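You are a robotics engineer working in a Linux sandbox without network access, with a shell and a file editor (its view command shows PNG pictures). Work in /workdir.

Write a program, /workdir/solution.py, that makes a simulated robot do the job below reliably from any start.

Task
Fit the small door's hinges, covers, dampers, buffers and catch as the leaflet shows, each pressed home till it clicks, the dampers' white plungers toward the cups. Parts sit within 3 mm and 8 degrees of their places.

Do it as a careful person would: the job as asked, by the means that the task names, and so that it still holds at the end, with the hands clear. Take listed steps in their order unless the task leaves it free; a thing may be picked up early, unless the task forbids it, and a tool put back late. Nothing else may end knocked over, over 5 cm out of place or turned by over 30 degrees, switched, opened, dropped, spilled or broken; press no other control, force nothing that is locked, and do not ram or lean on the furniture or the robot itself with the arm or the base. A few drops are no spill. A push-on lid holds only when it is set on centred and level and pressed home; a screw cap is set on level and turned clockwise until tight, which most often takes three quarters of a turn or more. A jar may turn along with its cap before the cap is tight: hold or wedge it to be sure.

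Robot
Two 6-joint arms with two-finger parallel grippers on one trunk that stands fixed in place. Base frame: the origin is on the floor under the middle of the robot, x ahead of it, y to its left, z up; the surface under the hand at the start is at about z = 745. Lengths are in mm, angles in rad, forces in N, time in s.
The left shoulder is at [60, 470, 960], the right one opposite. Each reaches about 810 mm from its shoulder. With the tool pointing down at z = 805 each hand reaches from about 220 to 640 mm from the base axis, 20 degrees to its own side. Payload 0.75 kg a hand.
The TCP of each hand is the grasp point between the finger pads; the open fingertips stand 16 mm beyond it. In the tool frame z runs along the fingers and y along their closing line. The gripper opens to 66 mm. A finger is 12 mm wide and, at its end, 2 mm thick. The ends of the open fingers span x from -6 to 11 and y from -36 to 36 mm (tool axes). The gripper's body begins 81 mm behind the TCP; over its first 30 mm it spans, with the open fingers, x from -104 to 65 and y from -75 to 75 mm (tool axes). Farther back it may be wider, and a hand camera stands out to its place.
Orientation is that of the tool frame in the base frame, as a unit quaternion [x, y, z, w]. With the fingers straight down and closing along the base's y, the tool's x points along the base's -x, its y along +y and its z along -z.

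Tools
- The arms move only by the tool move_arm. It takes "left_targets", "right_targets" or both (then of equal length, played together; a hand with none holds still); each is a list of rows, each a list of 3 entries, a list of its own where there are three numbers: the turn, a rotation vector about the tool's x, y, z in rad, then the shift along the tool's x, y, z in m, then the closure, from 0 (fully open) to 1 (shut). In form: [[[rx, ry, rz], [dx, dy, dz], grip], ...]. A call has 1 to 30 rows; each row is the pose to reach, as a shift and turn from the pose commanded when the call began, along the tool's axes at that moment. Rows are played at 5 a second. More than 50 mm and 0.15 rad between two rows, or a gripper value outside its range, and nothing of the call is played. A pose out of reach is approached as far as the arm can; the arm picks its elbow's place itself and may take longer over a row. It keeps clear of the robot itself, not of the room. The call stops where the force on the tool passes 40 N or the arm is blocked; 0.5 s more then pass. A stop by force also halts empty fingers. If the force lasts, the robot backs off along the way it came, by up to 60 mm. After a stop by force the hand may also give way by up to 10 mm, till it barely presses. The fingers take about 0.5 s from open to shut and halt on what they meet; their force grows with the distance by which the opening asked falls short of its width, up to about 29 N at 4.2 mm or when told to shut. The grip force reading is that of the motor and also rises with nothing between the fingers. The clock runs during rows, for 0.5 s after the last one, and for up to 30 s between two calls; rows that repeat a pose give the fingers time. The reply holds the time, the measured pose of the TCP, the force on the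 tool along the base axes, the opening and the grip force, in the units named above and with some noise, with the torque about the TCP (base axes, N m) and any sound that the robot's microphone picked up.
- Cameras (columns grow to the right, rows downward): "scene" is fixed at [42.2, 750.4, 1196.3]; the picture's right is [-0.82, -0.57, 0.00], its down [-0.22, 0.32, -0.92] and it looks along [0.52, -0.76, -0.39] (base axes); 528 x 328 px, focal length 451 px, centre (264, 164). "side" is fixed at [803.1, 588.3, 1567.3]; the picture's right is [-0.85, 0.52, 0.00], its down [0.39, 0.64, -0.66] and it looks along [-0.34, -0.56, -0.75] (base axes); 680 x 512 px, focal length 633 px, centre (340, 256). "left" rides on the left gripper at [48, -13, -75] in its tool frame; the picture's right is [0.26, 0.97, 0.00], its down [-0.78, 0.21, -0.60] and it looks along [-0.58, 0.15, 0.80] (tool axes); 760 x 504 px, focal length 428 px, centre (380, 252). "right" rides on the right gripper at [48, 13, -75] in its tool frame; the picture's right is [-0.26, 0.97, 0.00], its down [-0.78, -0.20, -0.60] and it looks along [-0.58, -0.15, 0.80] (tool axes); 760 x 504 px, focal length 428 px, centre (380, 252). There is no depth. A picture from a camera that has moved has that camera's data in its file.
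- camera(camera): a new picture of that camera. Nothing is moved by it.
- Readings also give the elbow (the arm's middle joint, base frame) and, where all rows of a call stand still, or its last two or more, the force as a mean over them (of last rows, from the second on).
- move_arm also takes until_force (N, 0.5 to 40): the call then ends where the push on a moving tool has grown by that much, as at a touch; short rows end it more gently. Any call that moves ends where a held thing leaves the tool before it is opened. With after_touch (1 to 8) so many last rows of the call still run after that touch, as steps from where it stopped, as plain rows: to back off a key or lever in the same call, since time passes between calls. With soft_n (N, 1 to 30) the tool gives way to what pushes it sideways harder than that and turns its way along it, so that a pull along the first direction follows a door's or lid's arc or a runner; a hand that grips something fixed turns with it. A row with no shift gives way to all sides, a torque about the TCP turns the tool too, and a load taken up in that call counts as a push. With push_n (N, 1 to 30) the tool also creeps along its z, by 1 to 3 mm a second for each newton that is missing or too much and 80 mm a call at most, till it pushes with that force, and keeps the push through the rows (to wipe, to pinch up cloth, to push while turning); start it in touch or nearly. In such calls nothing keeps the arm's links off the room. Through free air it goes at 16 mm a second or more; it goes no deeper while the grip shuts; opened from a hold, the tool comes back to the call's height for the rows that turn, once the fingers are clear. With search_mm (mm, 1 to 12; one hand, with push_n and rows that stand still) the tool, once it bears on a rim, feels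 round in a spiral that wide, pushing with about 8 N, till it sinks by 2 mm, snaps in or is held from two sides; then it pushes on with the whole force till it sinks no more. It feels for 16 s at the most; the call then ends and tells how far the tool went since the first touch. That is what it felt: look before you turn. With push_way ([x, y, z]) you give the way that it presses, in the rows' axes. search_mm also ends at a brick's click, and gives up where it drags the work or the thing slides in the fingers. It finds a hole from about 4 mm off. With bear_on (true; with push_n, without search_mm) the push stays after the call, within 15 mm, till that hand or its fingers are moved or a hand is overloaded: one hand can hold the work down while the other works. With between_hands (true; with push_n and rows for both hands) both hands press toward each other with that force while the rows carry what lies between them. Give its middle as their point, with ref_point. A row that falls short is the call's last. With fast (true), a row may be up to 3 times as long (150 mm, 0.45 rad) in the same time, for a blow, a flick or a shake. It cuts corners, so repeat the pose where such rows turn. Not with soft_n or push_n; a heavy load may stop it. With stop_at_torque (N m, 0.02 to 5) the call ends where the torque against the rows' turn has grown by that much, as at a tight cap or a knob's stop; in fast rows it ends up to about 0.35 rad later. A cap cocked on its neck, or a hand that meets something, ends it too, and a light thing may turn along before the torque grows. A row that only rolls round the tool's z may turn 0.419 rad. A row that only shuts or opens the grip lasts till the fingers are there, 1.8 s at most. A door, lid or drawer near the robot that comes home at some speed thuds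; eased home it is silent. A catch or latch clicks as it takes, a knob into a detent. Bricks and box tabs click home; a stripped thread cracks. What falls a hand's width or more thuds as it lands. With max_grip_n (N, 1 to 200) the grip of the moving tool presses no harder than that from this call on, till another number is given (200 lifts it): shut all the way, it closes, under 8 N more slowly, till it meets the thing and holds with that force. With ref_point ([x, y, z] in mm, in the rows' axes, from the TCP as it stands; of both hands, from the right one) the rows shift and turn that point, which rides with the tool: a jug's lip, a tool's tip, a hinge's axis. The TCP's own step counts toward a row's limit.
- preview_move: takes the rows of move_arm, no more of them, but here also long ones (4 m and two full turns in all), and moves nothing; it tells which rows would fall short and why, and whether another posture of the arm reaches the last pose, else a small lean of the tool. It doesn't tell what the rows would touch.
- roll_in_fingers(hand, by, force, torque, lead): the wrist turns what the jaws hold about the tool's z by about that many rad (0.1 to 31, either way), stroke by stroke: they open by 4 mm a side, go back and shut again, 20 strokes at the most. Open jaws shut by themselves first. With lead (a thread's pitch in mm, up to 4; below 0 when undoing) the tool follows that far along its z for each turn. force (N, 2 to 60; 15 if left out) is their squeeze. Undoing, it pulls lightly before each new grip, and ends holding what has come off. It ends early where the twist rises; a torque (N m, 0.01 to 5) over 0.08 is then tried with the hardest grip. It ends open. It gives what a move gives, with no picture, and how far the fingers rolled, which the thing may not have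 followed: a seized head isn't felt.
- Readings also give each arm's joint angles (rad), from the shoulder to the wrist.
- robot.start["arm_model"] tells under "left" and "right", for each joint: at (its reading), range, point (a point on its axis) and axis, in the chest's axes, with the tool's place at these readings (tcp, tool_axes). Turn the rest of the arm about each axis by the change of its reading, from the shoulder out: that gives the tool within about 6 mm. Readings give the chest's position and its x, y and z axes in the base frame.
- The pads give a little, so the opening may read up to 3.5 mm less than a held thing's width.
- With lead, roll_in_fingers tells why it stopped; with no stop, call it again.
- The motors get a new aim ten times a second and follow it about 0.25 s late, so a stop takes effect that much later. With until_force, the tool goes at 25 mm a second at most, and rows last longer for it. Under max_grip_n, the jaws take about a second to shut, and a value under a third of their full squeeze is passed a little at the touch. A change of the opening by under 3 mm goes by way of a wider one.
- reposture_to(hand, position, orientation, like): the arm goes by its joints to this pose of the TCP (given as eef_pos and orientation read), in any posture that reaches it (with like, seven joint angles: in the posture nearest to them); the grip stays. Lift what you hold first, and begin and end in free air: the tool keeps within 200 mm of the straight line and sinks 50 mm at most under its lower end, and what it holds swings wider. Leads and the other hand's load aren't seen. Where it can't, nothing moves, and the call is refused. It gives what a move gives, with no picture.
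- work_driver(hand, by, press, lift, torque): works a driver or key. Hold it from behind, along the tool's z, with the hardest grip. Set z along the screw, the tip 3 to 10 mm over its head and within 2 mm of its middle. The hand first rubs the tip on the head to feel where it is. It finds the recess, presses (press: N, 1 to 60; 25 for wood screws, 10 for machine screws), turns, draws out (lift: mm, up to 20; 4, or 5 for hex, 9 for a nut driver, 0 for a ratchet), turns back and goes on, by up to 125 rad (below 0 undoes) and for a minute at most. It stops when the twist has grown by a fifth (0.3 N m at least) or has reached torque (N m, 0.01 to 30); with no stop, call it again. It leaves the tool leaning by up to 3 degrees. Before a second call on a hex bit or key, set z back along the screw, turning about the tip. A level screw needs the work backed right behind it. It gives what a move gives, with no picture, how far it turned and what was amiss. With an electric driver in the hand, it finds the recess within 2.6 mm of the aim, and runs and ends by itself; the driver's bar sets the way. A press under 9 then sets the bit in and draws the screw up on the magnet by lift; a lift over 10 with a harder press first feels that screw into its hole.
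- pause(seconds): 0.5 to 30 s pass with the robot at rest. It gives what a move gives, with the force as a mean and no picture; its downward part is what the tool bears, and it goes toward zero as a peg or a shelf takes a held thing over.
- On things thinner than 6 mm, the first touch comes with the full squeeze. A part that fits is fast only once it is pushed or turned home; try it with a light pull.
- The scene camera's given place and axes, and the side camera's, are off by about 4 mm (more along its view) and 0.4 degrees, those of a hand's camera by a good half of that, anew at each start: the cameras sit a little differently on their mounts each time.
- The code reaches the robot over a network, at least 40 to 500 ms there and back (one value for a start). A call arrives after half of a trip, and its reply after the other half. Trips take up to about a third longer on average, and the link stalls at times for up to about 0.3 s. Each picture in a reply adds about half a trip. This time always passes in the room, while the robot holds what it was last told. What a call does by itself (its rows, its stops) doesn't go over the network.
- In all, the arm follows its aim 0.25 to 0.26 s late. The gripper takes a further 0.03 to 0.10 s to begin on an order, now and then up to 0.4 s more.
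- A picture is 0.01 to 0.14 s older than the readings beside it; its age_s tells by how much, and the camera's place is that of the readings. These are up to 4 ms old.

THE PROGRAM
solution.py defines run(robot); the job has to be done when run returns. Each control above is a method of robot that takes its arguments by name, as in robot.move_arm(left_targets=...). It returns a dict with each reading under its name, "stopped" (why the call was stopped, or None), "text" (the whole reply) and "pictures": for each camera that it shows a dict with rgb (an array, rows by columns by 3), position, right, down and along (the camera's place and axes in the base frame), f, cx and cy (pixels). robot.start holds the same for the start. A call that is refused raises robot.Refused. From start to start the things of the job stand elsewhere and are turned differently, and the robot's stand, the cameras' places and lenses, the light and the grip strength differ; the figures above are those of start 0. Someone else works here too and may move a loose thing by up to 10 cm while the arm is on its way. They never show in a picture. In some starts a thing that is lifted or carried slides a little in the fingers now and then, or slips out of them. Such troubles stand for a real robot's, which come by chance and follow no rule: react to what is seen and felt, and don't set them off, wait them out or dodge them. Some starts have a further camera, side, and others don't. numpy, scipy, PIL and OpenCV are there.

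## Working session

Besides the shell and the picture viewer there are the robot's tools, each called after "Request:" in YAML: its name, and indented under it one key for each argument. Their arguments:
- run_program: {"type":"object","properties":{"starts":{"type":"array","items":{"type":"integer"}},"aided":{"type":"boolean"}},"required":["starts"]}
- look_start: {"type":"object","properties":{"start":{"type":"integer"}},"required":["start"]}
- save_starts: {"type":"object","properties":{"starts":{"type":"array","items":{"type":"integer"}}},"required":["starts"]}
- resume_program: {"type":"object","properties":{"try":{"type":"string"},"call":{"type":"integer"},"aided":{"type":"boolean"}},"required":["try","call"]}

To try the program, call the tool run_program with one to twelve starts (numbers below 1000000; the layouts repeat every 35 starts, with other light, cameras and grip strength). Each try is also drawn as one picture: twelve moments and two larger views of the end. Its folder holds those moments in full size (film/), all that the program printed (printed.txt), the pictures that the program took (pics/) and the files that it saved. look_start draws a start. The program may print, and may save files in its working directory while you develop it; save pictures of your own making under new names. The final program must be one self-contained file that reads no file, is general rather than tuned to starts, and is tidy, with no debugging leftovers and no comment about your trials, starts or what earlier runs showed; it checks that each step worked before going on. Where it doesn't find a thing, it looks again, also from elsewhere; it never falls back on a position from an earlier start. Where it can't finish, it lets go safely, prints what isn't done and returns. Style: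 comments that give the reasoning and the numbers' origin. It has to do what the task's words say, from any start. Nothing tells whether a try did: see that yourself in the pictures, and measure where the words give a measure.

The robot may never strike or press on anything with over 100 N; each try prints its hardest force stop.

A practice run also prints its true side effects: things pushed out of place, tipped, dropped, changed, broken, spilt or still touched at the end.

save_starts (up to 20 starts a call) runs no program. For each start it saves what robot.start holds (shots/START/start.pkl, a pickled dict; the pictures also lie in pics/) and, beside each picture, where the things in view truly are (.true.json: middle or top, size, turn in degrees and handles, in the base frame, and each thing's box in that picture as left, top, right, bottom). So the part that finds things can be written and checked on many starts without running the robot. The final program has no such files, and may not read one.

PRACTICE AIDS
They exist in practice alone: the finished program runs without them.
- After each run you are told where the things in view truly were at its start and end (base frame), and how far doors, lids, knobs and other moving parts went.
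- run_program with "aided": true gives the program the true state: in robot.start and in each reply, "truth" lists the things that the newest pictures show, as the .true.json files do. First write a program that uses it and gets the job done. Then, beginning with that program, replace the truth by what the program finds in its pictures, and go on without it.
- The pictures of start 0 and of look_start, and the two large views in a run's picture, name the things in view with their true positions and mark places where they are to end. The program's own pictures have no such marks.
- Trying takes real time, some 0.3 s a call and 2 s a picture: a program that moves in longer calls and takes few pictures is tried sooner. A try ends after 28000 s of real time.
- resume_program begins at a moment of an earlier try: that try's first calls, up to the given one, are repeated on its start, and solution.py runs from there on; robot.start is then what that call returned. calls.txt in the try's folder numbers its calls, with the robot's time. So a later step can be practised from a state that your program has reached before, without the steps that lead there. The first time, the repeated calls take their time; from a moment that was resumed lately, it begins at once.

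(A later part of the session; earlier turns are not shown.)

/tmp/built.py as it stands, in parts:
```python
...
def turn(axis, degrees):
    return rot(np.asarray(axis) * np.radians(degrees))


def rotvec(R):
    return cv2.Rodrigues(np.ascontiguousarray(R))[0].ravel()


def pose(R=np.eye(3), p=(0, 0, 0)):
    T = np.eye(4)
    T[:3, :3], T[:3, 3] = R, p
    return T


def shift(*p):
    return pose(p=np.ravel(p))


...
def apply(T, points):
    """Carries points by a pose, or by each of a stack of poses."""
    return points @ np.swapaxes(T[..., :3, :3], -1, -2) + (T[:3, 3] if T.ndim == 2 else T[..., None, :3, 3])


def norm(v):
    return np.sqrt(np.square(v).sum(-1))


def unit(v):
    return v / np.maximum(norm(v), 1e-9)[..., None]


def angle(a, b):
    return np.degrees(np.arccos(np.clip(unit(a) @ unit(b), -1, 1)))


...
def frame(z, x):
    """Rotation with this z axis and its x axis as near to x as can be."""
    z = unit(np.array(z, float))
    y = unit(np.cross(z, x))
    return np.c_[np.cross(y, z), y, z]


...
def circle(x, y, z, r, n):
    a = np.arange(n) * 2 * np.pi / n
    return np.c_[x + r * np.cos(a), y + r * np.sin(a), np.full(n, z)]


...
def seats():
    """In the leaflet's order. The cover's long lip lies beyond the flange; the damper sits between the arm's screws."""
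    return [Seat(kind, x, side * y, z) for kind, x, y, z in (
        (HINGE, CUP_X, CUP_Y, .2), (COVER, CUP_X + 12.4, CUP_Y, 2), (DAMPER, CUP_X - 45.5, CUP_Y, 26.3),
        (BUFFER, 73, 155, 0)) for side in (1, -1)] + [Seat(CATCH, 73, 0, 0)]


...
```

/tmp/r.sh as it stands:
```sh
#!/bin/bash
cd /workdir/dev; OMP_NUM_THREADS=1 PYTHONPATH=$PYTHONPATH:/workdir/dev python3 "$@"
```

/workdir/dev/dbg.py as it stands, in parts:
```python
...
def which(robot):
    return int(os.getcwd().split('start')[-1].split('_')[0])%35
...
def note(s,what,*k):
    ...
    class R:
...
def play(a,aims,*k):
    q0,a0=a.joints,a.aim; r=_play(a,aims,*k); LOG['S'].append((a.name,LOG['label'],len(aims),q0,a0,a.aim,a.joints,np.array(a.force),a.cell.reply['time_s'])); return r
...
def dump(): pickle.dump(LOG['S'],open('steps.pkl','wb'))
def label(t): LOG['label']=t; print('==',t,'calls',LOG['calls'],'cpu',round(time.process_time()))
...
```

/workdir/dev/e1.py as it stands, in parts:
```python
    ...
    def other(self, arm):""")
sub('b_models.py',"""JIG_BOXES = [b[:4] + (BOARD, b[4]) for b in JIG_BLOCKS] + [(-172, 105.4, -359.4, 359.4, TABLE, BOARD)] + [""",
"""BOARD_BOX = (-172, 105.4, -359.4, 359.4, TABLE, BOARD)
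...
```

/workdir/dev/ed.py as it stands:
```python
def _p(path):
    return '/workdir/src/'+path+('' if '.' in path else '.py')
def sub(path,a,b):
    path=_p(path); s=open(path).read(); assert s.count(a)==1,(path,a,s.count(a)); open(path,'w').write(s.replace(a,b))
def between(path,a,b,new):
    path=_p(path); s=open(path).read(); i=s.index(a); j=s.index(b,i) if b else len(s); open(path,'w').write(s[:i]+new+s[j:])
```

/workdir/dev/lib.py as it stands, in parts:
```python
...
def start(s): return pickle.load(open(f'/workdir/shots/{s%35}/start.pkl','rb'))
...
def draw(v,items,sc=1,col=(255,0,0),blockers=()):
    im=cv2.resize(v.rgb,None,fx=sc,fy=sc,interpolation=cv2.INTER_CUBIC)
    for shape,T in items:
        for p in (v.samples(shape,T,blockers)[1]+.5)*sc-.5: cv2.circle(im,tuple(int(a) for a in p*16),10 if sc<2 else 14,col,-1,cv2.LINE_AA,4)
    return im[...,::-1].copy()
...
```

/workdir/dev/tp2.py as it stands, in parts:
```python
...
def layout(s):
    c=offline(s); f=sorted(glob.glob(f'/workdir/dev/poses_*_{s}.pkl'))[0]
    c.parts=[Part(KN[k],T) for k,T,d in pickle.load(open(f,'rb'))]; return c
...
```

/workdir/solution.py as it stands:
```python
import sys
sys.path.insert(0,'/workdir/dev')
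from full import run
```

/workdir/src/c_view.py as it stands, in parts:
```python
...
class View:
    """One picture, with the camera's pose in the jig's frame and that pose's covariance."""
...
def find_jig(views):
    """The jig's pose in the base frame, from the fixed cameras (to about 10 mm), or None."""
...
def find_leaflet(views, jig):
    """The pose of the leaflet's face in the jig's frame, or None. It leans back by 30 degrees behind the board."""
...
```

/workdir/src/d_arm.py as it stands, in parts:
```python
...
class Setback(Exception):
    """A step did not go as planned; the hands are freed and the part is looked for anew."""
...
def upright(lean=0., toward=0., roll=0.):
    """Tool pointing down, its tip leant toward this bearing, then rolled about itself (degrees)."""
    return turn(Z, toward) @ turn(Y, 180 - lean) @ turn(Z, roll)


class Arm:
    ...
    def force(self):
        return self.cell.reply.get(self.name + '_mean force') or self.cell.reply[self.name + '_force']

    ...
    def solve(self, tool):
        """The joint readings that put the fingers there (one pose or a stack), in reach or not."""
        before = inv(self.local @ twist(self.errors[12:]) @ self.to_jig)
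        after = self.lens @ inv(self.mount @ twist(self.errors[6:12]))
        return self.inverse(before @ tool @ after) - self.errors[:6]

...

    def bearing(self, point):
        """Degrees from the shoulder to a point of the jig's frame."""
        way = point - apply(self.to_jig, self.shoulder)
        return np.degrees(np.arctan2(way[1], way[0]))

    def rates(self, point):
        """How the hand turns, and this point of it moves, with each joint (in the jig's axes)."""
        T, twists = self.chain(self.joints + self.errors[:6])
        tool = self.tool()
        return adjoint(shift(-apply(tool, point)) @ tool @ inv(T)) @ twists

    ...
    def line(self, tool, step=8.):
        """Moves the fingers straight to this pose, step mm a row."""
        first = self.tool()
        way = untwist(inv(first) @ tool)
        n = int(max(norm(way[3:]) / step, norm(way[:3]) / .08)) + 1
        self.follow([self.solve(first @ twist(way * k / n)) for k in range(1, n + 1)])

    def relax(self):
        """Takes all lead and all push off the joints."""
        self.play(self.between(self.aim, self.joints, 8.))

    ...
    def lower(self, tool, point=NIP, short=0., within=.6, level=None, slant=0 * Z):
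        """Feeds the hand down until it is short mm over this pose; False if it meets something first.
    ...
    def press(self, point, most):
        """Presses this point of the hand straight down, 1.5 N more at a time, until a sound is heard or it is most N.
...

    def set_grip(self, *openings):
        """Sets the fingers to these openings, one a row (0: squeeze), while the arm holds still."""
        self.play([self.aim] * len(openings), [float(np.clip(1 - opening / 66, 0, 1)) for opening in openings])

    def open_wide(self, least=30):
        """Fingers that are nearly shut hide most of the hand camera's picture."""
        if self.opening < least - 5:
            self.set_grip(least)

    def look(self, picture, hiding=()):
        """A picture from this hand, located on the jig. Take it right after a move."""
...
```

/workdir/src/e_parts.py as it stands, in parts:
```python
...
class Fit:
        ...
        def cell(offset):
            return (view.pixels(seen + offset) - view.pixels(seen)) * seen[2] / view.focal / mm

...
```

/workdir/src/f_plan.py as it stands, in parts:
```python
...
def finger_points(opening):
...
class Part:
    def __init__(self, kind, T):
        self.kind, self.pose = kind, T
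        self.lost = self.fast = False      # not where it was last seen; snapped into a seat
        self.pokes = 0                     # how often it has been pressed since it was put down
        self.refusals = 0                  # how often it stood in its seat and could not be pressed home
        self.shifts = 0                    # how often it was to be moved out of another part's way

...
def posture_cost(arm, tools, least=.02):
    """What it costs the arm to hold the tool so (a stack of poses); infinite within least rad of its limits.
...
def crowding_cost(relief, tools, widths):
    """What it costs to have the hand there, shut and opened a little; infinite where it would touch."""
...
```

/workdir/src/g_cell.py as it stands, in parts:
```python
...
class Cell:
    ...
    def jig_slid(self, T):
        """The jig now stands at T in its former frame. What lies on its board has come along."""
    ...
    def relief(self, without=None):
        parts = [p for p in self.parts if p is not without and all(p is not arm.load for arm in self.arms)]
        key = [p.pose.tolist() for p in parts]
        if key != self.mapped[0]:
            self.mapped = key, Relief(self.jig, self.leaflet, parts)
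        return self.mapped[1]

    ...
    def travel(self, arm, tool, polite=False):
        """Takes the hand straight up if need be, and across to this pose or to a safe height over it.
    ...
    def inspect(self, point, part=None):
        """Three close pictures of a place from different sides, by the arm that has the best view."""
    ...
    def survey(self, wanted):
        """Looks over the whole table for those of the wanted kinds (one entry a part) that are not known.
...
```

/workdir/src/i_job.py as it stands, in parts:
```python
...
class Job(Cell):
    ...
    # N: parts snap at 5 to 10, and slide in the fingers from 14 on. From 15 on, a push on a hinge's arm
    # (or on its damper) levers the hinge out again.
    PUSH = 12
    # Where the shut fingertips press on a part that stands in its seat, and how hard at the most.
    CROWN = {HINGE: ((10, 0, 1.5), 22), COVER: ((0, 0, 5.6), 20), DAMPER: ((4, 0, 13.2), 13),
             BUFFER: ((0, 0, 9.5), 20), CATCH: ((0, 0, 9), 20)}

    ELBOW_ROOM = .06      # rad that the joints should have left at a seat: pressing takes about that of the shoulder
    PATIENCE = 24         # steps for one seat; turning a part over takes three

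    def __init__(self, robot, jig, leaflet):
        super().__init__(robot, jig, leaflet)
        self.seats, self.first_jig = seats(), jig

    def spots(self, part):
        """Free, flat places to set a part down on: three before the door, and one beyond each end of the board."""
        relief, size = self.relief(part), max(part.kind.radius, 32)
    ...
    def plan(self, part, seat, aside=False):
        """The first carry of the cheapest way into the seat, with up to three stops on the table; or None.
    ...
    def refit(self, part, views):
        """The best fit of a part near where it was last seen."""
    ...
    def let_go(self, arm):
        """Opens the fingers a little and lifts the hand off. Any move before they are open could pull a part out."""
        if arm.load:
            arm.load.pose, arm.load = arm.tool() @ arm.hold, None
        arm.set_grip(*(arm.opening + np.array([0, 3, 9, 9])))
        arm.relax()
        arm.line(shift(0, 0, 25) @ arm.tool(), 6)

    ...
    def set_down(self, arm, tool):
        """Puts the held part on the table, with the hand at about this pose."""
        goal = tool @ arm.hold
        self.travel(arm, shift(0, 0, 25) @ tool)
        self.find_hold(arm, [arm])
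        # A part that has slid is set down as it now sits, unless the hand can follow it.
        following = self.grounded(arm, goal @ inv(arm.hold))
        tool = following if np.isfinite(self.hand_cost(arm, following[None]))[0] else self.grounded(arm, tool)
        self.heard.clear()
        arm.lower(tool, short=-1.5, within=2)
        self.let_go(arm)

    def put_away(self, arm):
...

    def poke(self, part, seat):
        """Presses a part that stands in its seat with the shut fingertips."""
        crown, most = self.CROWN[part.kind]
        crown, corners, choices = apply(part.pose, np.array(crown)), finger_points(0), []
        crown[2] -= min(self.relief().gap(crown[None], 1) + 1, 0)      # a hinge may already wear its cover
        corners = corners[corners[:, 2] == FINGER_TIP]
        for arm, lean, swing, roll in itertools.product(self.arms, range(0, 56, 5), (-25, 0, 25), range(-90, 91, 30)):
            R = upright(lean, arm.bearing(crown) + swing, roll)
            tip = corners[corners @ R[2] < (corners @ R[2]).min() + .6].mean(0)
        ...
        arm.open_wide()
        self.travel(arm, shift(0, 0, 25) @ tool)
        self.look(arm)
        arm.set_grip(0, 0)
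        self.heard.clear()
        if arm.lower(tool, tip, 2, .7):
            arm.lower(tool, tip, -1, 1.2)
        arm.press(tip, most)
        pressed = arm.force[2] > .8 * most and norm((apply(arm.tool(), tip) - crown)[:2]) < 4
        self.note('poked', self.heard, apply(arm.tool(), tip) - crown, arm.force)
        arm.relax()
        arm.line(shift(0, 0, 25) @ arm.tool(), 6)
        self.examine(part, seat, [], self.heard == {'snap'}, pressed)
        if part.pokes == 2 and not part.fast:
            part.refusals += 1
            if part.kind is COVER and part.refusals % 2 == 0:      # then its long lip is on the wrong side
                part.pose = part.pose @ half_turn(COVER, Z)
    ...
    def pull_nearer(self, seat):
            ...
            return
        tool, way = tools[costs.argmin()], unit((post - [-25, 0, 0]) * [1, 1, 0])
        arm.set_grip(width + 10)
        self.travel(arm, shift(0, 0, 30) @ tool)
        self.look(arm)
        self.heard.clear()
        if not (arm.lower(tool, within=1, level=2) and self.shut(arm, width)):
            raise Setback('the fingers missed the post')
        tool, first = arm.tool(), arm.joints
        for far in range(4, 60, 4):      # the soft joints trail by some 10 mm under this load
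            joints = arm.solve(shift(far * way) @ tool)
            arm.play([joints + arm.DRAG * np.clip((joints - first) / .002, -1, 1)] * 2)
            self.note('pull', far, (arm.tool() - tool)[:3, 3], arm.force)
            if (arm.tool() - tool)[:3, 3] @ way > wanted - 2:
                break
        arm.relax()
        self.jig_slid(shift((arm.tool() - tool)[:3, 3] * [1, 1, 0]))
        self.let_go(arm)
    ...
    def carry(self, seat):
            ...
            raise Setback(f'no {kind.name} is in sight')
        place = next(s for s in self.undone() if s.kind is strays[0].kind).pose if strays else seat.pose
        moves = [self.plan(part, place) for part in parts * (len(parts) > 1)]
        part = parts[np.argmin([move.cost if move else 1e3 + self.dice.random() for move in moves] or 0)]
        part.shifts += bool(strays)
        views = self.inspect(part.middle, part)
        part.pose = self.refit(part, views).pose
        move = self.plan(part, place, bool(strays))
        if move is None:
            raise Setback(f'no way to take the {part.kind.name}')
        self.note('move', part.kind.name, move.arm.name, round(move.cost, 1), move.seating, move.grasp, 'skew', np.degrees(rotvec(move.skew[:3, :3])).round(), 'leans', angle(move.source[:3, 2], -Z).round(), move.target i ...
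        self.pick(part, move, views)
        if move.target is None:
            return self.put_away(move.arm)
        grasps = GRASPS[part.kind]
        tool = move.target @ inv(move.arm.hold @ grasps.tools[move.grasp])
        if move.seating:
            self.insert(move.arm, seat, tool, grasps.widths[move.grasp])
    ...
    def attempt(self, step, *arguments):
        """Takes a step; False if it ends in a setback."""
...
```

View /workdir/runs/023_start70/film.png

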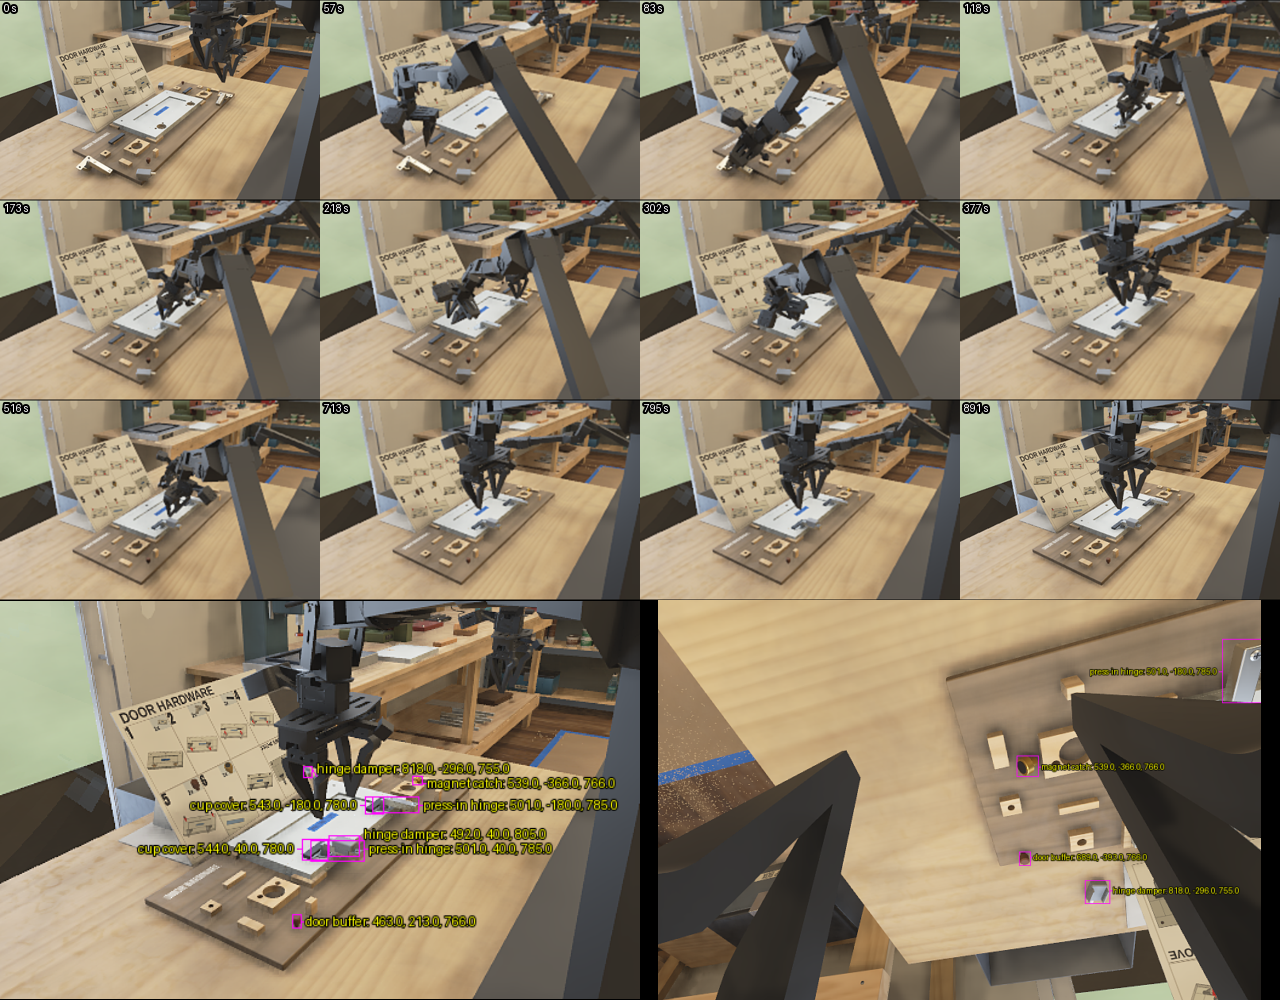

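```bash
cd /workdir; grep -A1 "closed .* 52.0" runs/*/log.txt | grep -v "^--" | cut -c1-150; grep -h "\* move" runs/02[0-3]*/log.txt | grep -v "skew \[0. 0. 0.\]" | cut -c1-120
```

```text
runs/020_start28/log.txt: * closed 51.0 52.0 [-1.12 -1.04 -0.66] deg [ 0.3 -0.1 -0. ]
runs/020_start28/log.txt-  look 82 left damper 1 left 3 0.27 res [0. 0. 0.] [0. 0. 0.]
runs/020_start5/log.txt: * closed 50.8 52.0 [-0.9  -1.43  0.02] deg [-0.1  0.  -0.5]
runs/020_start5/log.txt-  look 89 left damper 0 right 31 0.88 res [-0.04 -0.02 -0.02] [-0.17  0.28 -0.13]
runs/022_start55/log.txt: * closed 50.9 52.0
runs/022_start55/log.txt- * slid? 78.85002893398945 0.7190467563215505 (np.float64(87.9350605870173), np.float64(0.7858434182476749)) [ 1.76 -2.05  0.
runs/023_start70/log.txt: * closed 41.4 52.0
runs/023_start70/log.txt-setback: the fingers missed the damper
runs/023_start70/log.txt: * closed 52.9 52.0
runs/023_start70/log.txt-   >> ['stopped in row 5 (right hand): the held thing left the tool; the commanded pose is now the measured one']
runs/023_start75/log.txt: * closed 50.9 52.0
runs/023_start75/log.txt-  look 67 left damper 1 right 130 0.84 res [ 0.03  0.01 -0.01] [ 0.02 -0.08  0.1 ]
runs/023_start76/log.txt: * closed 50.9 52.0
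runs/023_start76/log.txt- * slid? 3.069587515558104 0.5581068210105644 (np.float64(3.457244632339152), np.float64(0.628589933152573)) [0.71 0.35 0.  ]
runs/023_start80/log.txt: * closed 50.8 52.0
runs/023_start80/log.txt- * slid? 0.0 0.0 (np.float64(0.0), np.float64(0.0)) [ 0. -0. -0.] deg [0. 0. 0.]
runs/023_start80/log.txt: * closed 50.8 52.0
runs/023_start80/log.txt- * slid? 0.03806663071777396 0.012688876905924655 (np.float64(1.139499333030616), np.float64(0.37983311101020534)) [-0.57 -1.
 * move left 1.6 True 66 leans 36.0 15.0
 * move right 2.2 True 221 leans 11.0 10.0
 * move left 3.4 True 320 leans 20.0 20.0
 * move right 0.9 True 305 leans 10.0 10.0
 * move left 0.4 True 139 leans 10.0 10.0
 * move right 12.5 False 203 leans 15.0 15.0
 * move left 4.4 True 168 leans 40.0 40.0
 * move left 4.6 True 168 leans 39.0 40.0
 * move left 4.5 True 168 leans 40.0 40.0
 * move left 4.7 True 267 leans 40.0 40.0
 * move left 4.9 True 267 leans 39.0 40.0
 * move left 5.0 True 267 leans 39.0 40.0
 * move left 4.2 True 171 leans 39.0 40.0
 * move left 9.9 False 194 leans 20.0 20.0
 * move right 1.6 True 195 leans 20.0 20.0
 * move right 3.7 True 273 leans 15.0 45.0
 * move right 3.7 True 162 leans 15.0 45.0
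 * move left 0.6 True 77 leans 12.0 10.0
 * move right 0.3 True 77 leans 12.0 10.0
 * move left 0.8 True 853 leans 10.0 10.0
 * move right 0.8 True 313 leans 15.0 15.0
 * move right 7.4 False 161 leans 20.0 20.0
 * move left 0.1 True 143 leans 5.0 5.0
 * move left 1.5 True 195 leans 19.0 20.0
 * move right 0.9 True 202 leans 15.0 15.0
 * move right 3.8 True 168 leans 39.0 40.0
 * move left 0.7 True 81 leans 12.0 20.0
 * move right 15.2 False 92 leans 39.0 29.0
 * move right 6.4 False 81 leans 1.0 1.0
 * move right 0.3 True 75 leans 16.0 5.0
 * move left 0.7 True 305 leans 10.0 10.0
 * move right 0.8 True 305 leans 10.0 10.0
 * move right 4.8 True 312 leans 25.0 15.0
 * move right 1.4 True 304 leans 10.0 10.0
 * move left 0.1 True 151 leans 2.0 5.0
 * move left 1.0 True 202 leans 14.0 15.0
 * move left 9.3 False 224 leans 4.0 5.0
 * move right 1.7 True 249 leans 24.0 25.0
 * move left 4.6 True 267 leans 39.0 40.0
 * move left 0.7 True 73 leans 21.0 0.0
 * move left 0.9 True 305 leans 10.0 10.0
 * move left 0.1 True 143 leans 5.0 5.0
 * move left 10.3 False 110 leans 0.0 0.0
 * move left 4.0 True 171 leans 50.0 40.0
 * move right 0.8 True 202 leans 15.0 15.0
 * move right 2.5 True 183 leans 29.0 30.0
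 * move left 8.9 False 94 leans 34.0 34.0
 * move left 0.4 True 78 leans 7.0 15.0
 * move right 0.6 True 75 leans 16.0 5.0
 * move left 0.7 True 853 leans 10.0 10.0
 * move right 0.8 True 305 leans 10.0 10.0
 * move left 2.3 True 147 leans 31.0 0.0
 * move left 19.2 False 365 leans 6.0 5.0
 * move right 8.3 False 139 leans 10.0 10.0
 * move left 1.5 True 131 leans 20.0 20.0
 * move left 0.2 True 143 leans 5.0 5.0
 * move left 1.2 True 139 leans 10.0 10.0
 * move left 0.7 True 139 leans 10.0 10.0
 * move left 0.2 True 139 leans 10.0 10.0
 * move left 7.7 False 131 leans 20.0 20.0
 * move right 0.1 True 143 leans 5.0 5.0
 * move right 0.3 True 147 leans 0.0 0.0
 * move right 0.2 True 143 leans 5.0 5.0
 * move right 0.6 True 139 leans 10.0 10.0
 * move right 0.8 True 141 leans 5.0 5.0
 * move right 0.5 True 141 leans 5.0 5.0
 * move left 1.0 True 202 leans 15.0 15.0
 * move left 10.4 False 335 leans 5.0 5.0
 * move left 4.3 True 150 leans 34.0 55.0
 * move left 11.3 False 122 leans 10.0 10.0
 * move left 4.0 True 171 leans 49.0 40.0
 * move left 10.8 False 326 leans 10.0 0.0
 * move left 4.6 True 150 leans 34.0 55.0
 * move left 20.6 False 128 leans 15.0 15.0
 * move left 20.6 False 128 leans 15.0 15.0
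 * move left 20.6 False 128 leans 15.0 15.0
 * move left 20.6 False 128 leans 16.0 15.0
 * move right 14.2 False 153 leans 37.0 35.0
 * move right 3.8 True 171 leans 48.0 40.0
 * move right 10.8 False 338 leans 11.0 10.0
 * move right 10.9 False 100 leans 11.0 10.0
 * move left 1.3 True 76 leans 22.0 10.0
 * move right 0.2 True 77 leans 11.0 10.0
 * move left 1.0 True 304 leans 10.0 10.0
 * move right 0.7 True 305 leans 10.0 10.0
 * move left 0.6 True 147 leans 0.0 0.0
 * move right 0.1 True 145 leans 1.0 0.0
 * move right 9.3 False 218 leans 0.0 0.0
 * move left 1.7 True 186 leans 24.0 25.0
 * move right 3.9 True 168 leans 40.0 40.0
 * move left 0.1 True 73 leans 1.0 0.0
 * move right 7.8 False 86 leans 25.0 14.0
 * move right 0.6 True 81 leans 1.0 20.0
 * move left 0.8 True 305 leans 10.0 10.0
 * move right 0.7 True 305 leans 10.0 10.0
 * move left 0.2 True 141 leans 5.0 5.0
 * move right 0.1 True 145 leans 0.0 0.0
 * move left 1.6 True 195 leans 19.0 20.0
 * move right 0.9 True 202 leans 15.0 15.0
 * move right 3.9 True 168 leans 39.0 40.0
 * move right 3.9 True 207 leans 36.0 25.0
 * move right 0.4 True 78 leans 16.0 15.0
 * move left 1.0 True 305 leans 10.0 10.0
 * move right 0.8 True 305 leans 10.0 10.0
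 * move right 0.9 True 305 leans 10.0 10.0
 * move right 0.9 True 305 leans 10.0 10.0
 * move right 0.8 True 305 leans 10.0 10.0
 * move right 6.8 True 130 leans 20.0 20.0
 * move left 6.4 False 139 leans 10.0 10.0
 * move right 0.0 True 145 leans 1.0 0.0
 * move left 2.2 True 183 leans 30.0 30.0
 * move left 7.3 False 85 leans 9.0 9.0
 * move right 1.1 True 69 leans 31.0 10.0
 * move right 1.0 True 313 leans 15.0 15.0
 * move right 9.4 False 417 leans 20.0 20.0
 * move left 0.5 True 139 leans 10.0 10.0
 * move left 3.7 True 261 leans 35.0 35.0
 * move left 0.7 True 71 leans 26.0 5.0
 * move left 1.0 True 305 leans 10.0 10.0
 * move right 0.9 True 127 leans 17.0 25.0
 * move left 2.2 True 252 leans 30.0 30.0
 * move right 0.7 True 208 leans 10.0 10.0
 * move right 2.3 True 183 leans 29.0 30.0
 * move right 6.6 False 81 leans 7.0 1.0
 * move left 0.5 True 75 leans 16.0 5.0
 * move right 0.8 True 81 leans 12.0 20.0
 * move left 1.0 True 852 leans 10.0 10.0
 * move right 0.9 True 313 leans 15.0 15.0
 * move left 0.2 True 145 leans 0.0 0.0
 * move right 0.0 True 147 leans 0.0 0.0
 * move left 1.6 True 186 leans 24.0 25.0
 * move right 0.9 True 235 leans 15.0 15.0
 * move right 3.9 True 168 leans 39.0 40.0
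 * move left 6.9 False 80 leans 10.0 1.0
 * move left 0.7 True 71 leans 26.0 5.0
 * move right 1.1 True 75 leans 27.0 5.0
 * move left 1.9 True 312 leans 15.0 15.0
 * move right 1.2 True 305 leans 10.0 10.0
 * move left 0.5 True 133 leans 15.0 15.0
 * move right 1.3 True 153 leans 10.0 10.0
 * move right 11.8 False 197 leans 20.0 20.0
 * move left 3.3 True 183 leans 31.0 30.0
 * move left 10.4 False 113 leans 0.0 0.0
 * move left 4.0 True 171 leans 48.0 40.0
 * move left 10.3 False 113 leans 0.0 0.0
 * move left 4.0 True 264 leans 49.0 40.0
 * move left 4.6 True 150 leans 34.0 55.0
 * move left 10.1 False 209 leans 9.0 10.0
 * move right 2.2 True 180 leans 29.0 30.0
 * move damper right 18.2 False 466 skew [15.  0.  0.] leans 43.0 40.0
 * move cover left 7.8 True 324 skew [15.  0.  0.] leans 20.0 20.0
 * move cover left 16.4 False 298 skew [30.  0.  0.] leans 8.0 5.0
 * move hinge right 73.4 False 465 skew [-15.   0.   0.] leans 45.0 False
 * move damper right 19.3 False 466 skew [15.  0.  0.] leans 42.0 40.0
 * move damper right 21.4 False 471 skew [  0.   0. -22.] leans 45.0 45.0
 * move hinge right 10.2 True 78 skew [30.  0.  0.] leans 19.0 15.0
```

```bash
cd /workdir; for s in 73 75 79 80; do echo "== $s"; grep -B14 -A6 "stopped in row" runs/023_start$s/log.txt | grep -v "slid?\|low \|prs " | head -16| cut -c1-190; done
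```

```text
== 73
 * closed 12.4 13.5
   >> ['heard: thud', 'stopped in row 15 (right hand): the held thing left the tool; the commanded pose is now the measured one']
setback: stopped in row 15 (right hand): the held thing left the tool; the commanded pose is now the measured one
== left buffer 2 calls 404 cpu 66
 * in free_hands the part slipped out
  look 74 left buffer 2 left 380 0.89 res [ 0.01 -0.06  0.03] [-0.04  0.11  0.1 ]
  look 75 left buffer 2 left 391 0.92 res [-0.05 -0.02  0.01] [-0.07  0.19  0.15]
  look 76 left buffer 2 left 303 0.85 res [ 0.03 -0.06 -0.  ] [-0.13 -0.1  -0.06]
  look 77 left buffer 2 left 202 0.81 res [-0.    0.01 -0.01] [-0.01  0.04  0.07]
== 75
 * move damper right 0.7 True 137 skew [0. 0. 0.] leans 10.0 10.0
  look 71 left damper 2 right 17 0.74 res [0. 0. 0.] [0. 0. 0.]
 * last look [ 90. 100.  87. 148.] [112. 117. 102. 157.] [0.   0.05 0.  ] deg [ 0.2  0.  -0. ]
 * closed 23.7 24.4
   >> ['stopped in row 4 (right hand): the held thing left the tool; the commanded pose is now the measured one']
setback: stopped in row 4 (right hand): the held thing left the tool; the commanded pose is now the measured one
== left damper 3 calls 424 cpu 65
 * in free_hands the part slipped out
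  look 72 left damper 3 left 385 0.93 res [-0.03  0.02  0.  ] [0.09 0.15 0.02]
  look 73 left damper 3 left 373 0.91 res [-0.04  0.04 -0.  ] [0.12 0.1  0.03]
  look 74 left damper 3 left 304 0.84 res [-0.02 -0.02 -0.02] [-0.05  0.06  0.13]
  look 75 left damper 3 left 285 0.93 res [ 0.   -0.02 -0.03] [-0.06 -0.07 -0.02]
== 79
 * located hinge 0.61 [103. 141. 167.] [0.5 0.8] [-164.29 -263.95   -6.39] deg [   3.6   -2.3 -144.5]
 * move hinge right 0.2 True 71 skew [0. 0. 0.] leans 4.0 5.0
  look 30 right hinge 2 right 165 0.84 res [ 0.01  0.01 -0.03] [ 0.08 -0.01 -0.12]
 * last look [103. 142. 167. 219.] [186. 249. 237. 299.] [-0.03 -0.02 -0.12] deg [-0.  0. -0.]
 * closed 17.2 17.7
   >> ['stopped in row 15 (right hand): the held thing left the tool; the commanded pose is now the measured one']
setback: stopped in row 15 (right hand): the held thing left the tool; the commanded pose is now the measured one
== right hinge 3 calls 126 cpu 46
 * in free_hands the part slipped out
  look 31 right hinge 3 left 444 0.91 res [0.07 0.06 0.08] [-0.05 -0.01  0.16]
  look 32 right hinge 3 left 358 0.9 res [ 0.01 -0.02  0.  ] [-0.   -0.01  0.  ]
  look 33 right hinge 3 left 290 0.83 res [ 0.03 -0.02 -0.05] [-0.1  -0.02  0.04]
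  look 34 right hinge 3 left 195 0.84 res [ 0.01 -0.06  0.02] [-0.13 -0.04 -0.04]
== 80
 * closed 17.3 17.7
   >> ['stopped in row 6 (left hand): the held thing left the tool; the commanded pose is now the measured one']
setback: stopped in row 6 (left hand): the held thing left the tool; the commanded pose is now the measured one
== left hinge 2 calls 37 cpu 41
 * in free_hands the part slipped out
  look 18 left hinge 2 left 482 0.91 res [0.01 0.02 0.01] [ 0.06  0.02 -0.01]
  look 19 left hinge 2 left 426 0.92 res [ 0.02 -0.01 -0.02] [-0.04  0.02  0.15]
  look 20 left hinge 2 left 388 0.88 res [-0.06 -0.02 -0.  ] [-0.    0.16  0.03]
  look 21 left hinge 2 left 240 0.87 res [-0.    0.01  0.01] [ 0.05 -0.06 -0.05]
```

```bash
cd /workdir; cat > /tmp/t3.py <<'E'
from tp2 import *
c=layout(0); p=[p for p in c.parts if p.kind is DAMPER and p.pose[1,3]<0][0]; seat=c.seats[5]
print(c.leaflet[:3,3],p.pose[:3,3],[q.middle for q in c.parts])
a=c.arms[1]; way=unit((apply(a.to_jig,a.shoulder)-p.middle)*[1,1,0]); T0=p.pose
for s in (0,10,20,30,40):
  for yaw in (0,30,60):
    p.pose=shift(s*way)@T0@pose(turn(Z,yaw)); m=c.plan(p,seat.pose)
    print(s,yaw,m and (round(m.cost,1),m.grasp,m.seating,np.degrees(rotvec(m.skew[:3,:3])).round(),angle(m.source[:3,2],-Z).round(),a.solve(m.source).round(2)),flush=True)
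E
/tmp/r.sh /tmp/t3.py; cat dev/tp.py
```

```text
[135.  27. -31.] [ 170.91 -252.    -22.93] [array([ 173.51, -257.44,  -20.3 ]), array([-172.34,  337.36,   -8.22]), array([-159.26, -234.65,   -5.87]), array([-26.28, 383.68, -19.4 ]), array([ 16.88, 245.  ,  -7.39]), array([  16.83, -244.94,   -7.65]), array([ -63.93, -296.27,   -9.92]), array([-140.1,  283.1,  -10.1]), array([  85.85, -323.04,   -9.89])]
0 0 (np.float64(21.2), np.int64(470), False, array([18., -3., 18.]), np.float64(47.0), array([ 0.26,  1.37,  0.6 , -0.46,  0.37,  0.57]))
0 30 None
0 60 (np.float64(10.6), np.int64(109), True, array([-15.,   0.,   0.]), np.float64(46.0), array([ 0.2 ,  1.37,  0.59,  0.2 ,  0.35, -0.03]))
10 0 (np.float64(18.2), np.int64(467), False, array([15.,  0.,  0.]), np.float64(42.0), array([ 0.25,  1.37,  0.55, -0.26,  0.49,  0.05]))
10 30 (np.float64(13.4), np.int64(112), True, array([-18.,  -3., -18.]), np.float64(42.0), array([ 0.3 ,  1.39,  0.51, -0.53,  0.57,  0.79]))
10 60 (np.float64(4.3), np.int64(109), True, array([0., 0., 0.]), np.float64(44.0), array([ 0.29,  1.37,  0.58, -0.54,  0.48,  0.72]))
20 0 (np.float64(11.8), np.int64(467), False, array([0., 0., 0.]), np.float64(39.0), array([ 0.16,  1.35,  0.56,  0.35,  0.57, -0.55]))
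20 30 (np.float64(11.8), np.int64(113), True, array([-18.,  -3., -18.]), np.float64(42.0), array([ 0.3 ,  1.34,  0.62, -0.58,  0.52,  0.84]))
20 60 (np.float64(3.7), np.int64(109), True, array([0., 0., 0.]), np.float64(44.0), array([ 0.29,  1.32,  0.68, -0.6 ,  0.43,  0.78]))
30 0 (np.float64(11.1), np.int64(461), False, array([0., 0., 0.]), np.float64(35.0), array([0.16, 1.33, 0.58, 0.26, 0.64, 2.67]))
30 30 (np.float64(9.6), np.int64(117), True, array([-15.,   0.,   0.]), np.float64(37.0), array([ 0.3 ,  1.35,  0.56, -0.45,  0.65,  1.06]))
30 60 (np.float64(3.2), np.int64(113), True, array([0., 0., 0.]), np.float64(39.0), array([ 0.29,  1.31,  0.66, -0.44,  0.53,  0.63]))
40 0 (np.float64(10.6), np.int64(461), False, array([0., 0., 0.]), np.float64(35.0), array([0.16, 1.28, 0.69, 0.28, 0.59, 2.64]))
40 30 (np.float64(8.8), np.int64(123), True, array([15.,  0.,  0.]), np.float64(32.0), array([ 0.29,  1.31,  0.61, -0.34,  0.68, -2.15]))
40 60 (np.float64(2.8), np.int64(117), True, array([0., 0., 0.]), np.float64(34.0), array([ 0.28,  1.31,  0.63, -0.33,  0.63,  0.53]))
from dbg import *
class R:
    def __init__(s,n): s.start=start(n)
def offline(n):
    Cell.note=lambda *k:None
    r=R(n); j=shift(door(n)); P=r.start['pictures']; c=Job(r,j,find_leaflet([View(P[n]) for n in ('scene','side') if n in P],j))
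    return c
```

```bash
cd /workdir; cp src/* src_v6/; cat > /tmp/e4.py <<'E'
from ed import *
B,C,D,E,F,G,I=('b_models','c_view','d_arm','e_parts','f_plan','g_cell','i_job')
sub(D,'''    def bearing(self, point):
        """Degrees from the shoulder to a point of the jig's frame."""
        way = point - apply(self.to_jig, self.shoulder)
        return np.degrees(np.arctan2(way[1], way[0]))
''','''    def toward(self, point):
        """The level way from the shoulder to a point of the jig's frame."""
        return (point - apply(self.to_jig, self.shoulder)) * [1, 1, 0]

    def bearing(self, point):
        return np.degrees(np.arctan2(*self.toward(point)[1::-1]))
''')
sub(D,'''    def set_grip(self''','''    def draw(self, way, push=0.):
        """Draws the hand along a level way against a load, pushing down with so many N; gives the way it went."""
        tool, first = self.tool(), self.joints
        for far in np.arange(4, norm(way) + 20, 4):      # the soft joints trail by some 10 mm under the load
            joints = self.solve(shift(far * unit(way)) @ tool)
            lead = self.DRAG * np.clip((joints - first) / .002, -1, 1) - self.rates(NIP)[5] * push / self.STIFFNESS
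            self.play([joints + lead] * 2)
            self.cell.note('draw', far, (self.tool() - tool)[:3, 3], self.force)
            if (self.tool() - tool)[:3, 3] @ unit(way) > norm(way) - 2:
                break
        self.relax()
        return (self.tool() - tool)[:3, 3] * [1, 1, 0]

    def set_grip(self''')
between(I,"        tool, first = arm.tool(), arm.joints\n","        self.let_go(arm)\n        self.shaken","        self.jig_slid(shift(arm.draw(wanted * way)))\n")
between(I,"    def poke(self","        pressed = arm.force[2]",'''    def fingering(self, points):
        """The easiest way to set shut fingertips on one of these points: arm, tool pose and leading tip; or None."""
        corners, best = finger_points(0), (np.inf, None)
        corners = corners[corners[:, 2] == FINGER_TIP]
        for arm, point in itertools.product(self.arms, points):
            turns = [upright(lean, arm.bearing(point) + swing, roll)
                     for lean in range(0, 61, 3) for swing in (-25, 0, 25) for roll in range(-90, 91, 30)]
            tips = [corners[corners @ R[2] < (corners @ R[2]).min() + .6].mean(0) for R in turns]
            tools = np.array([pose(R, point - R @ tip) for R, tip in zip(turns, tips)])
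            costs = posture_cost(arm, shift(0, 0, -2) @ tools, .005) + 2 * tools[:, 2, 0] ** 2
            costs += crowding_cost(self.relief(), shift(0, 0, 3) @ tools, np.zeros(len(tools)))
            if costs.min() < best[0]:
                best = costs.min(), (arm, tools[costs.argmin()], tips[costs.argmin()])
        return best[1]

    def touch(self, arm, tool, tip):
        """Brings the shut fingertips down on what they are to press."""
        self.note('poke', arm.name, angle(tool[:3, 2], -Z).round(), tip, apply(tool, tip))
        arm.tried.append(tool)
        arm.open_wide()
        self.travel(arm, shift(0, 0, 25) @ tool)
        self.look(arm)
        arm.set_grip(0, 0)
        self.heard.clear()
        if arm.lower(tool, tip, 2, .7):
            arm.lower(tool, tip, -1, 1.2)

    def rake(self, part):
        """Drags a part that is at the end of the reach nearer, with the fingertips on its top; False if it cannot."""
        radius, middle, ground = part.kind.radius, part.middle, self.relief(part)
        away = min((arm.toward(middle) for arm in self.arms), key=norm)
        if norm(away) < self.FAR:
            return False
        skin, ways = apply(part.pose, part.kind.skin[::15]), []
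        for swing in range(-75, 76, 15):      # each way goes on till the part would meet something
            steps = np.arange(4, 90, 4)[:, None] * (turn(Z, swing) @ -unit(away))
            free = np.cumprod(ground.gap(skin + steps[:, None], 2) > -1.5).sum()
            ways.append(steps[free - 1] * (free > 0))
        way = min(ways, key=lambda way: norm(away + way))
        # Near its middle the part does not tip up, and on a flat top the fingertips do not slide off.
        tops = middle + np.r_[np.zeros((1, 3)), circle(0, 0, 0, .3 * radius, 8)]
        tops[:, 2] -= self.relief().gap(tops[:, None], 0)
        tops = tops[(tops[:, 2] > middle[2]) & (self.relief().gap(tops[:, None], 2) > -2)]
        found = norm(away) - norm(away + way) > 10 and self.fingering(tops)
        if not found:
            return False
        arm, tool, tip = found
        part.rakes += 1
        self.touch(arm, tool, tip)
        arm.press(tip, 5)
        part.pose = shift(arm.draw(way, 4)) @ part.pose
        arm.line(shift(0, 0, 25) @ arm.tool(), 6)
        return True

    def poke(self, part, seat):
        """Presses a part that stands in its seat with the shut fingertips."""
        crown, most = self.CROWN[part.kind]
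        crown = apply(part.pose, np.array(crown))
        crown[2] -= min(self.relief().gap(crown[None], 1) + 1, 0)      # a hinge may already wear its cover
        part.pokes += 1
        found = self.fingering([crown])
        if not found:
            raise Setback(f'no way to press the {part.kind.name}')
        arm, tool, tip = found
        self.touch(arm, tool, tip)
        arm.press(tip, most)
''')
sub(I,'''    PATIENCE = 24 ''','''    FAR = 660             # mm from the shoulder, beyond which the hand has to lean outward and has few grasps left
    PATIENCE = 24 ''')
sub(I,'''        if move is None:
            raise Setback(f'no way to take''','''        awkward = move is None or move.target is None or not np.allclose(move.skew, np.eye(4))
        if awkward and part.rakes < 4 and self.rake(part):
            return
        if move is None:
            raise Setback(f'no way to take''')
sub(F,'''        self.shifts = 0 ''','''        self.rakes = 0                     # how often it has been dragged nearer
        self.shifts = 0 ''')
E
/tmp/r.sh /tmp/e4.py; cat > dev/x_rake.py <<'E'
from dbg import *
def run(robot):
    sys.stdout=open('log.txt','w',1); print('layout',which(robot))
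    P=robot.start['pictures']; V=[View(P[n]) for n in ('scene','side') if n in P]; jig=find_jig(V); c=Job(robot,jig,find_leaflet(V,jig))
    c.survey([s.kind for s in c.seats]); c.FAR=560
    dist=lambda p:min(norm(a.toward(p.middle)) for a in c.arms)
    for p in sorted(c.parts,key=dist)[::-1][:4]:
        if p.kind is COVER: continue
        label('rake '+p.kind.name); print(dist(p))
        def f():
            p.pose=c.refit(p,c.inspect(p.middle,p)).pose
            if c.rake(p): p.pose=c.refit(p,c.inspect(p.middle,p)).pose; print('now',dist(p))
            else: print('NO RAKE')
        c.attempt(f)
    dump()
E
echo "import sys; sys.path.insert(0,'/workdir/dev'); from x_rake import run" > solution.py
cat > /tmp/t3.py <<'E'
from tp2 import *
for n in (0,12,5,6,20,10):
  c=layout(n); dist=lambda p:min(norm(a.toward(p.middle)) for a in c.arms)
  def touch(arm,tool,tip): print(arm.name,angle(tool[:3,2],-Z).round(),apply(tool,tip),arm.solve(tool)); raise Setback('x')
  c.touch=touch
  for p in sorted(c.parts,key=dist)[::-1][:2]:
    t=time.time()
    try: print(n,p.kind.name,p.middle,round(dist(p)),end=' '); print(c.rake(p))
    except Setback: print('  ',round(time.time()-t,1))
E
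/tmp/r.sh /tmp/t3.py
```

```text
0 damper [ 173.51 -257.44  -20.3 ] 731 right 45.0 [ 164.88 -257.44   -9.68] [ 0.22  1.3   0.69 -0.03  0.34 -1.56]
   0.5
0 buffer [  85.85 -323.04   -9.89] 634 False
12 damper [ 139.11 -305.28  -20.53] 648 False
12 cover [ 17.27 244.87  -7.95] 566 False
5 damper [ 124.24 -307.73  -20.27] 619 False
5 cover [ 17.22 244.89  -7.9 ] 616 False
6 hinge [ 139.76 -337.58  -17.26] 636 False
6 cover [ 17.18 244.91  -7.73] 590 False
20 hinge [ 128.05 -323.59  -16.82] 708 right 42.0 [ 139.83 -335.37   -5.18] [0.28 1.36 0.51 0.11 0.54 0.43]
   0.2
20 cover [  17.21 -244.96   -8.16] 638 False
10 buffer [136.8  274.17 -22.05] 666 left 30.0 [133.71 274.17 -13.51] [-0.33  1.16  0.86  0.03  0.57 -1.64]
   0.6
10 cover [ 16.46 244.95  -8.6 ] 565 False
```

Request:
run_program:
  starts: [0,12,6,20,10]

```text
start 0: the program ran to its end; ended at 187 s after 138 calls; force stops 0; side effects: none; picture: runs/024_start0/film.png
truly, at the start (base frame, mm): press-in hinge middle [576.0, 314.0, 759.0], turned -77.0 degrees; press-in hinge middle [444.0, -304.0, 770.0], turned -179.0 degrees; cup cover middle [620.0, 175.0, 768.0], turned -90.0 degrees; cup cover middle [620.0, -315.0, 768.0], turned -90.0 degrees; hinge damper middle [431.0, 267.0, 767.0], turned 117.0 degrees; hinge damper middle [777.0, -327.0, 755.0], turned -155.0 degrees; door buffer middle [463.0, 213.0, 766.0], turned -119.0 degrees; door buffer middle [689.0, -393.0, 766.0], turned 123.0 degrees; magnet catch middle [539.0, -366.0, 766.0], turned -172.0 degrees; door jig board middle [570.0, -70.0, 763.0], turned -90.0 degrees; small cabinet door middle [603.0, -70.0, 766.0], turned -90.0 degrees
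truly, at the end (base frame, mm): press-in hinge middle [576.0, 314.0, 759.0], turned -77.0 degrees; press-in hinge middle [444.0, -304.0, 770.0], turned -179.0 degrees; cup cover middle [620.0, 175.0, 768.0], turned -90.0 degrees; cup cover middle [620.0, -315.0, 768.0], turned -90.0 degrees; hinge damper middle [431.0, 267.0, 767.0], turned 117.0 degrees; hinge damper middle [764.0, -338.0, 757.0], turned 31.0 degrees; door buffer middle [463.0, 213.0, 766.0], turned -119.0 degrees; door buffer middle [676.0, -398.0, 764.0], turned 143.0 degrees; magnet catch middle [539.0, -366.0, 766.0], turned -172.0 degrees; small cabinet door middle [603.0, -70.0, 766.0], turned -90.0 degrees; door jig board middle [570.0, -70.0, 763.0], turned -90.0 degrees

start 12: the program ran to its end; ended at 150 s after 90 calls; force stops 0; side effects: none; picture: runs/024_start12/film.png
truly, at the start (base frame, mm): press-in hinge middle [365.0, 31.0, 759.0], turned 5.0 degrees; press-in hinge middle [363.0, -79.0, 759.0], turned 179.0 degrees; cup cover middle [570.0, 225.0, 768.0], turned -90.0 degrees; cup cover middle [570.0, -265.0, 768.0], turned -90.0 degrees; hinge damper middle [550.0, 374.0, 755.0], turned -135.0 degrees; hinge damper middle [692.0, -325.0, 755.0], turned 75.0 degrees; door buffer middle [385.0, 358.0, 754.0], turned -173.0 degrees; door buffer middle [454.0, -443.0, 754.0], turned -157.0 degrees; magnet catch middle [506.0, -361.0, 766.0], turned 161.0 degrees; door jig board middle [520.0, -20.0, 763.0], turned -90.0 degrees; small cabinet door middle [553.0, -20.0, 766.0], turned -90.0 degrees
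truly, at the end (base frame, mm): press-in hinge middle [365.0, 31.0, 759.0], turned 5.0 degrees; press-in hinge middle [363.0, -79.0, 759.0], turned 179.0 degrees; cup cover middle [570.0, 225.0, 768.0], turned -90.0 degrees; cup cover middle [570.0, -265.0, 768.0], turned -90.0 degrees; hinge damper middle [550.0, 374.0, 755.0], turned -135.0 degrees; hinge damper middle [691.0, -343.0, 757.0], turned -127.0 degrees; door buffer middle [385.0, 358.0, 754.0], turned -173.0 degrees; door buffer middle [454.0, -443.0, 754.0], turned -157.0 degrees; magnet catch middle [506.0, -361.0, 766.0], turned 161.0 degrees; door jig board middle [520.0, -20.0, 763.0], turned -90.0 degrees; small cabinet door middle [553.0, -20.0, 766.0], turned -90.0 degrees; door leaflet middle [785.0, -30.0, 878.0], turned -91.0 degrees

start 6: the program ran to its end; ended at 245 s after 134 calls; force stops 0; side effects: none; picture: runs/024_start6/film.png
truly, at the start (base frame, mm): press-in hinge middle [408.0, 4.0, 770.0], turned 174.0 degrees; press-in hinge middle [694.0, -407.0, 761.0], turned 135.0 degrees; cup cover middle [570.0, 175.0, 768.0], turned -90.0 degrees; cup cover middle [570.0, -315.0, 768.0], turned -90.0 degrees; hinge damper middle [365.0, 178.0, 757.0], turned 176.0 degrees; hinge damper middle [505.0, -455.0, 756.0], turned 158.0 degrees; door buffer middle [387.0, 133.0, 766.0], turned 80.0 degrees; door buffer middle [443.0, -319.0, 766.0], turned -5.0 degrees; magnet catch middle [425.0, -263.0, 766.0], turned -177.0 degrees; door jig board middle [520.0, -70.0, 763.0], turned -90.0 degrees; small cabinet door middle [553.0, -70.0, 766.0], turned -90.0 degrees
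truly, at the end (base frame, mm): press-in hinge middle [408.0, 4.0, 770.0], turned 174.0 degrees; press-in hinge middle [693.0, -407.0, 761.0], turned 135.0 degrees; cup cover middle [570.0, 175.0, 768.0], turned -90.0 degrees; cup cover middle [570.0, -315.0, 768.0], turned -90.0 degrees; hinge damper middle [365.0, 178.0, 757.0], turned 176.0 degrees; hinge damper middle [505.0, -455.0, 756.0], turned 158.0 degrees; door buffer middle [387.0, 133.0, 766.0], turned 80.0 degrees; door buffer middle [443.0, -319.0, 766.0], turned -5.0 degrees; magnet catch middle [425.0, -263.0, 766.0], turned -177.0 degrees; door jig board middle [520.0, -70.0, 763.0], turned -90.0 degrees; small cabinet door middle [553.0, -70.0, 766.0], turned -90.0 degrees; door leaflet middle [791.0, -88.0, 878.0], turned -93.0 degrees

start 20: the program ran to its end; ended at 232 s after 137 calls; force stops 0; side effects: none; picture: runs/024_start20/film.png
truly, at the start (base frame, mm): press-in hinge middle [410.0, 380.0, 767.0], turned -101.0 degrees; press-in hinge middle [731.0, -244.0, 761.0], turned 11.0 degrees; cup cover middle [620.0, 325.0, 768.0], turned -90.0 degrees; cup cover middle [620.0, -165.0, 768.0], turned -90.0 degrees; hinge damper middle [473.0, 475.0, 757.0], turned -129.0 degrees; hinge damper middle [464.0, -68.0, 767.0], turned -115.0 degrees; door buffer middle [623.0, 456.0, 754.0], turned 49.0 degrees; door buffer middle [473.0, -246.0, 766.0], turned -161.0 degrees; magnet catch middle [590.0, -340.0, 754.0], turned -81.0 degrees; door jig board middle [570.0, 80.0, 763.0], turned -90.0 degrees; small cabinet door middle [603.0, 80.0, 766.0], turned -90.0 degrees
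truly, at the end (base frame, mm): press-in hinge middle [410.0, 380.0, 767.0], turned -101.0 degrees; press-in hinge middle [735.0, -245.0, 760.0], turned 15.0 degrees; cup cover middle [620.0, 325.0, 768.0], turned -90.0 degrees; cup cover middle [620.0, -165.0, 768.0], turned -90.0 degrees; hinge damper middle [473.0, 475.0, 757.0], turned -129.0 degrees; hinge damper middle [464.0, -68.0, 767.0], turned -115.0 degrees; door buffer middle [613.0, 455.0, 752.0], turned 90.0 degrees; door buffer middle [473.0, -246.0, 766.0], turned -161.0 degrees; magnet catch middle [590.0, -340.0, 754.0], turned -81.0 degrees; small cabinet door middle [603.0, 80.0, 766.0], turned -90.0 degrees; door jig board middle [570.0, 80.0, 763.0], turned -90.0 degrees; door leaflet middle [844.0, 77.0, 878.0], turned -87.0 degrees

start 10: the program ran to its end; ended at 159 s after 92 calls; force stops 0; side effects: none; picture: runs/024_start10/film.png
truly, at the start (base frame, mm): press-in hinge middle [382.0, 210.0, 762.0], turned 41.0 degrees; press-in hinge middle [601.0, -391.0, 762.0], turned -110.0 degrees; cup cover middle [570.0, 225.0, 768.0], turned -90.0 degrees; cup cover middle [570.0, -265.0, 768.0], turned -90.0 degrees; hinge damper middle [391.0, 20.0, 767.0], turned 165.0 degrees; hinge damper middle [351.0, -148.0, 757.0], turned 175.0 degrees; door buffer middle [690.0, 254.0, 754.0], turned 39.0 degrees; door buffer middle [526.0, -416.0, 754.0], turned -42.0 degrees; magnet catch middle [423.0, -325.0, 766.0], turned -5.0 degrees; door jig board middle [520.0, -20.0, 763.0], turned -90.0 degrees; small cabinet door middle [553.0, -20.0, 766.0], turned -90.0 degrees
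truly, at the end (base frame, mm): press-in hinge middle [382.0, 210.0, 762.0], turned 41.0 degrees; press-in hinge middle [601.0, -391.0, 762.0], turned -110.0 degrees; cup cover middle [570.0, 225.0, 768.0], turned -90.0 degrees; cup cover middle [570.0, -265.0, 768.0], turned -90.0 degrees; hinge damper middle [391.0, 20.0, 767.0], turned 165.0 degrees; hinge damper middle [351.0, -148.0, 757.0], turned 175.0 degrees; door buffer middle [688.0, 267.0, 752.0], turned 7.0 degrees; door buffer middle [526.0, -416.0, 754.0], turned -42.0 degrees; magnet catch middle [423.0, -325.0, 766.0], turned -5.0 degrees; door jig board middle [520.0, -20.0, 763.0], turned -90.0 degrees; small cabinet door middle [553.0, -20.0, 766.0], turned -90.0 degrees; door leaflet middle [783.0, -68.0, 878.0], turned -92.0 degrees
```

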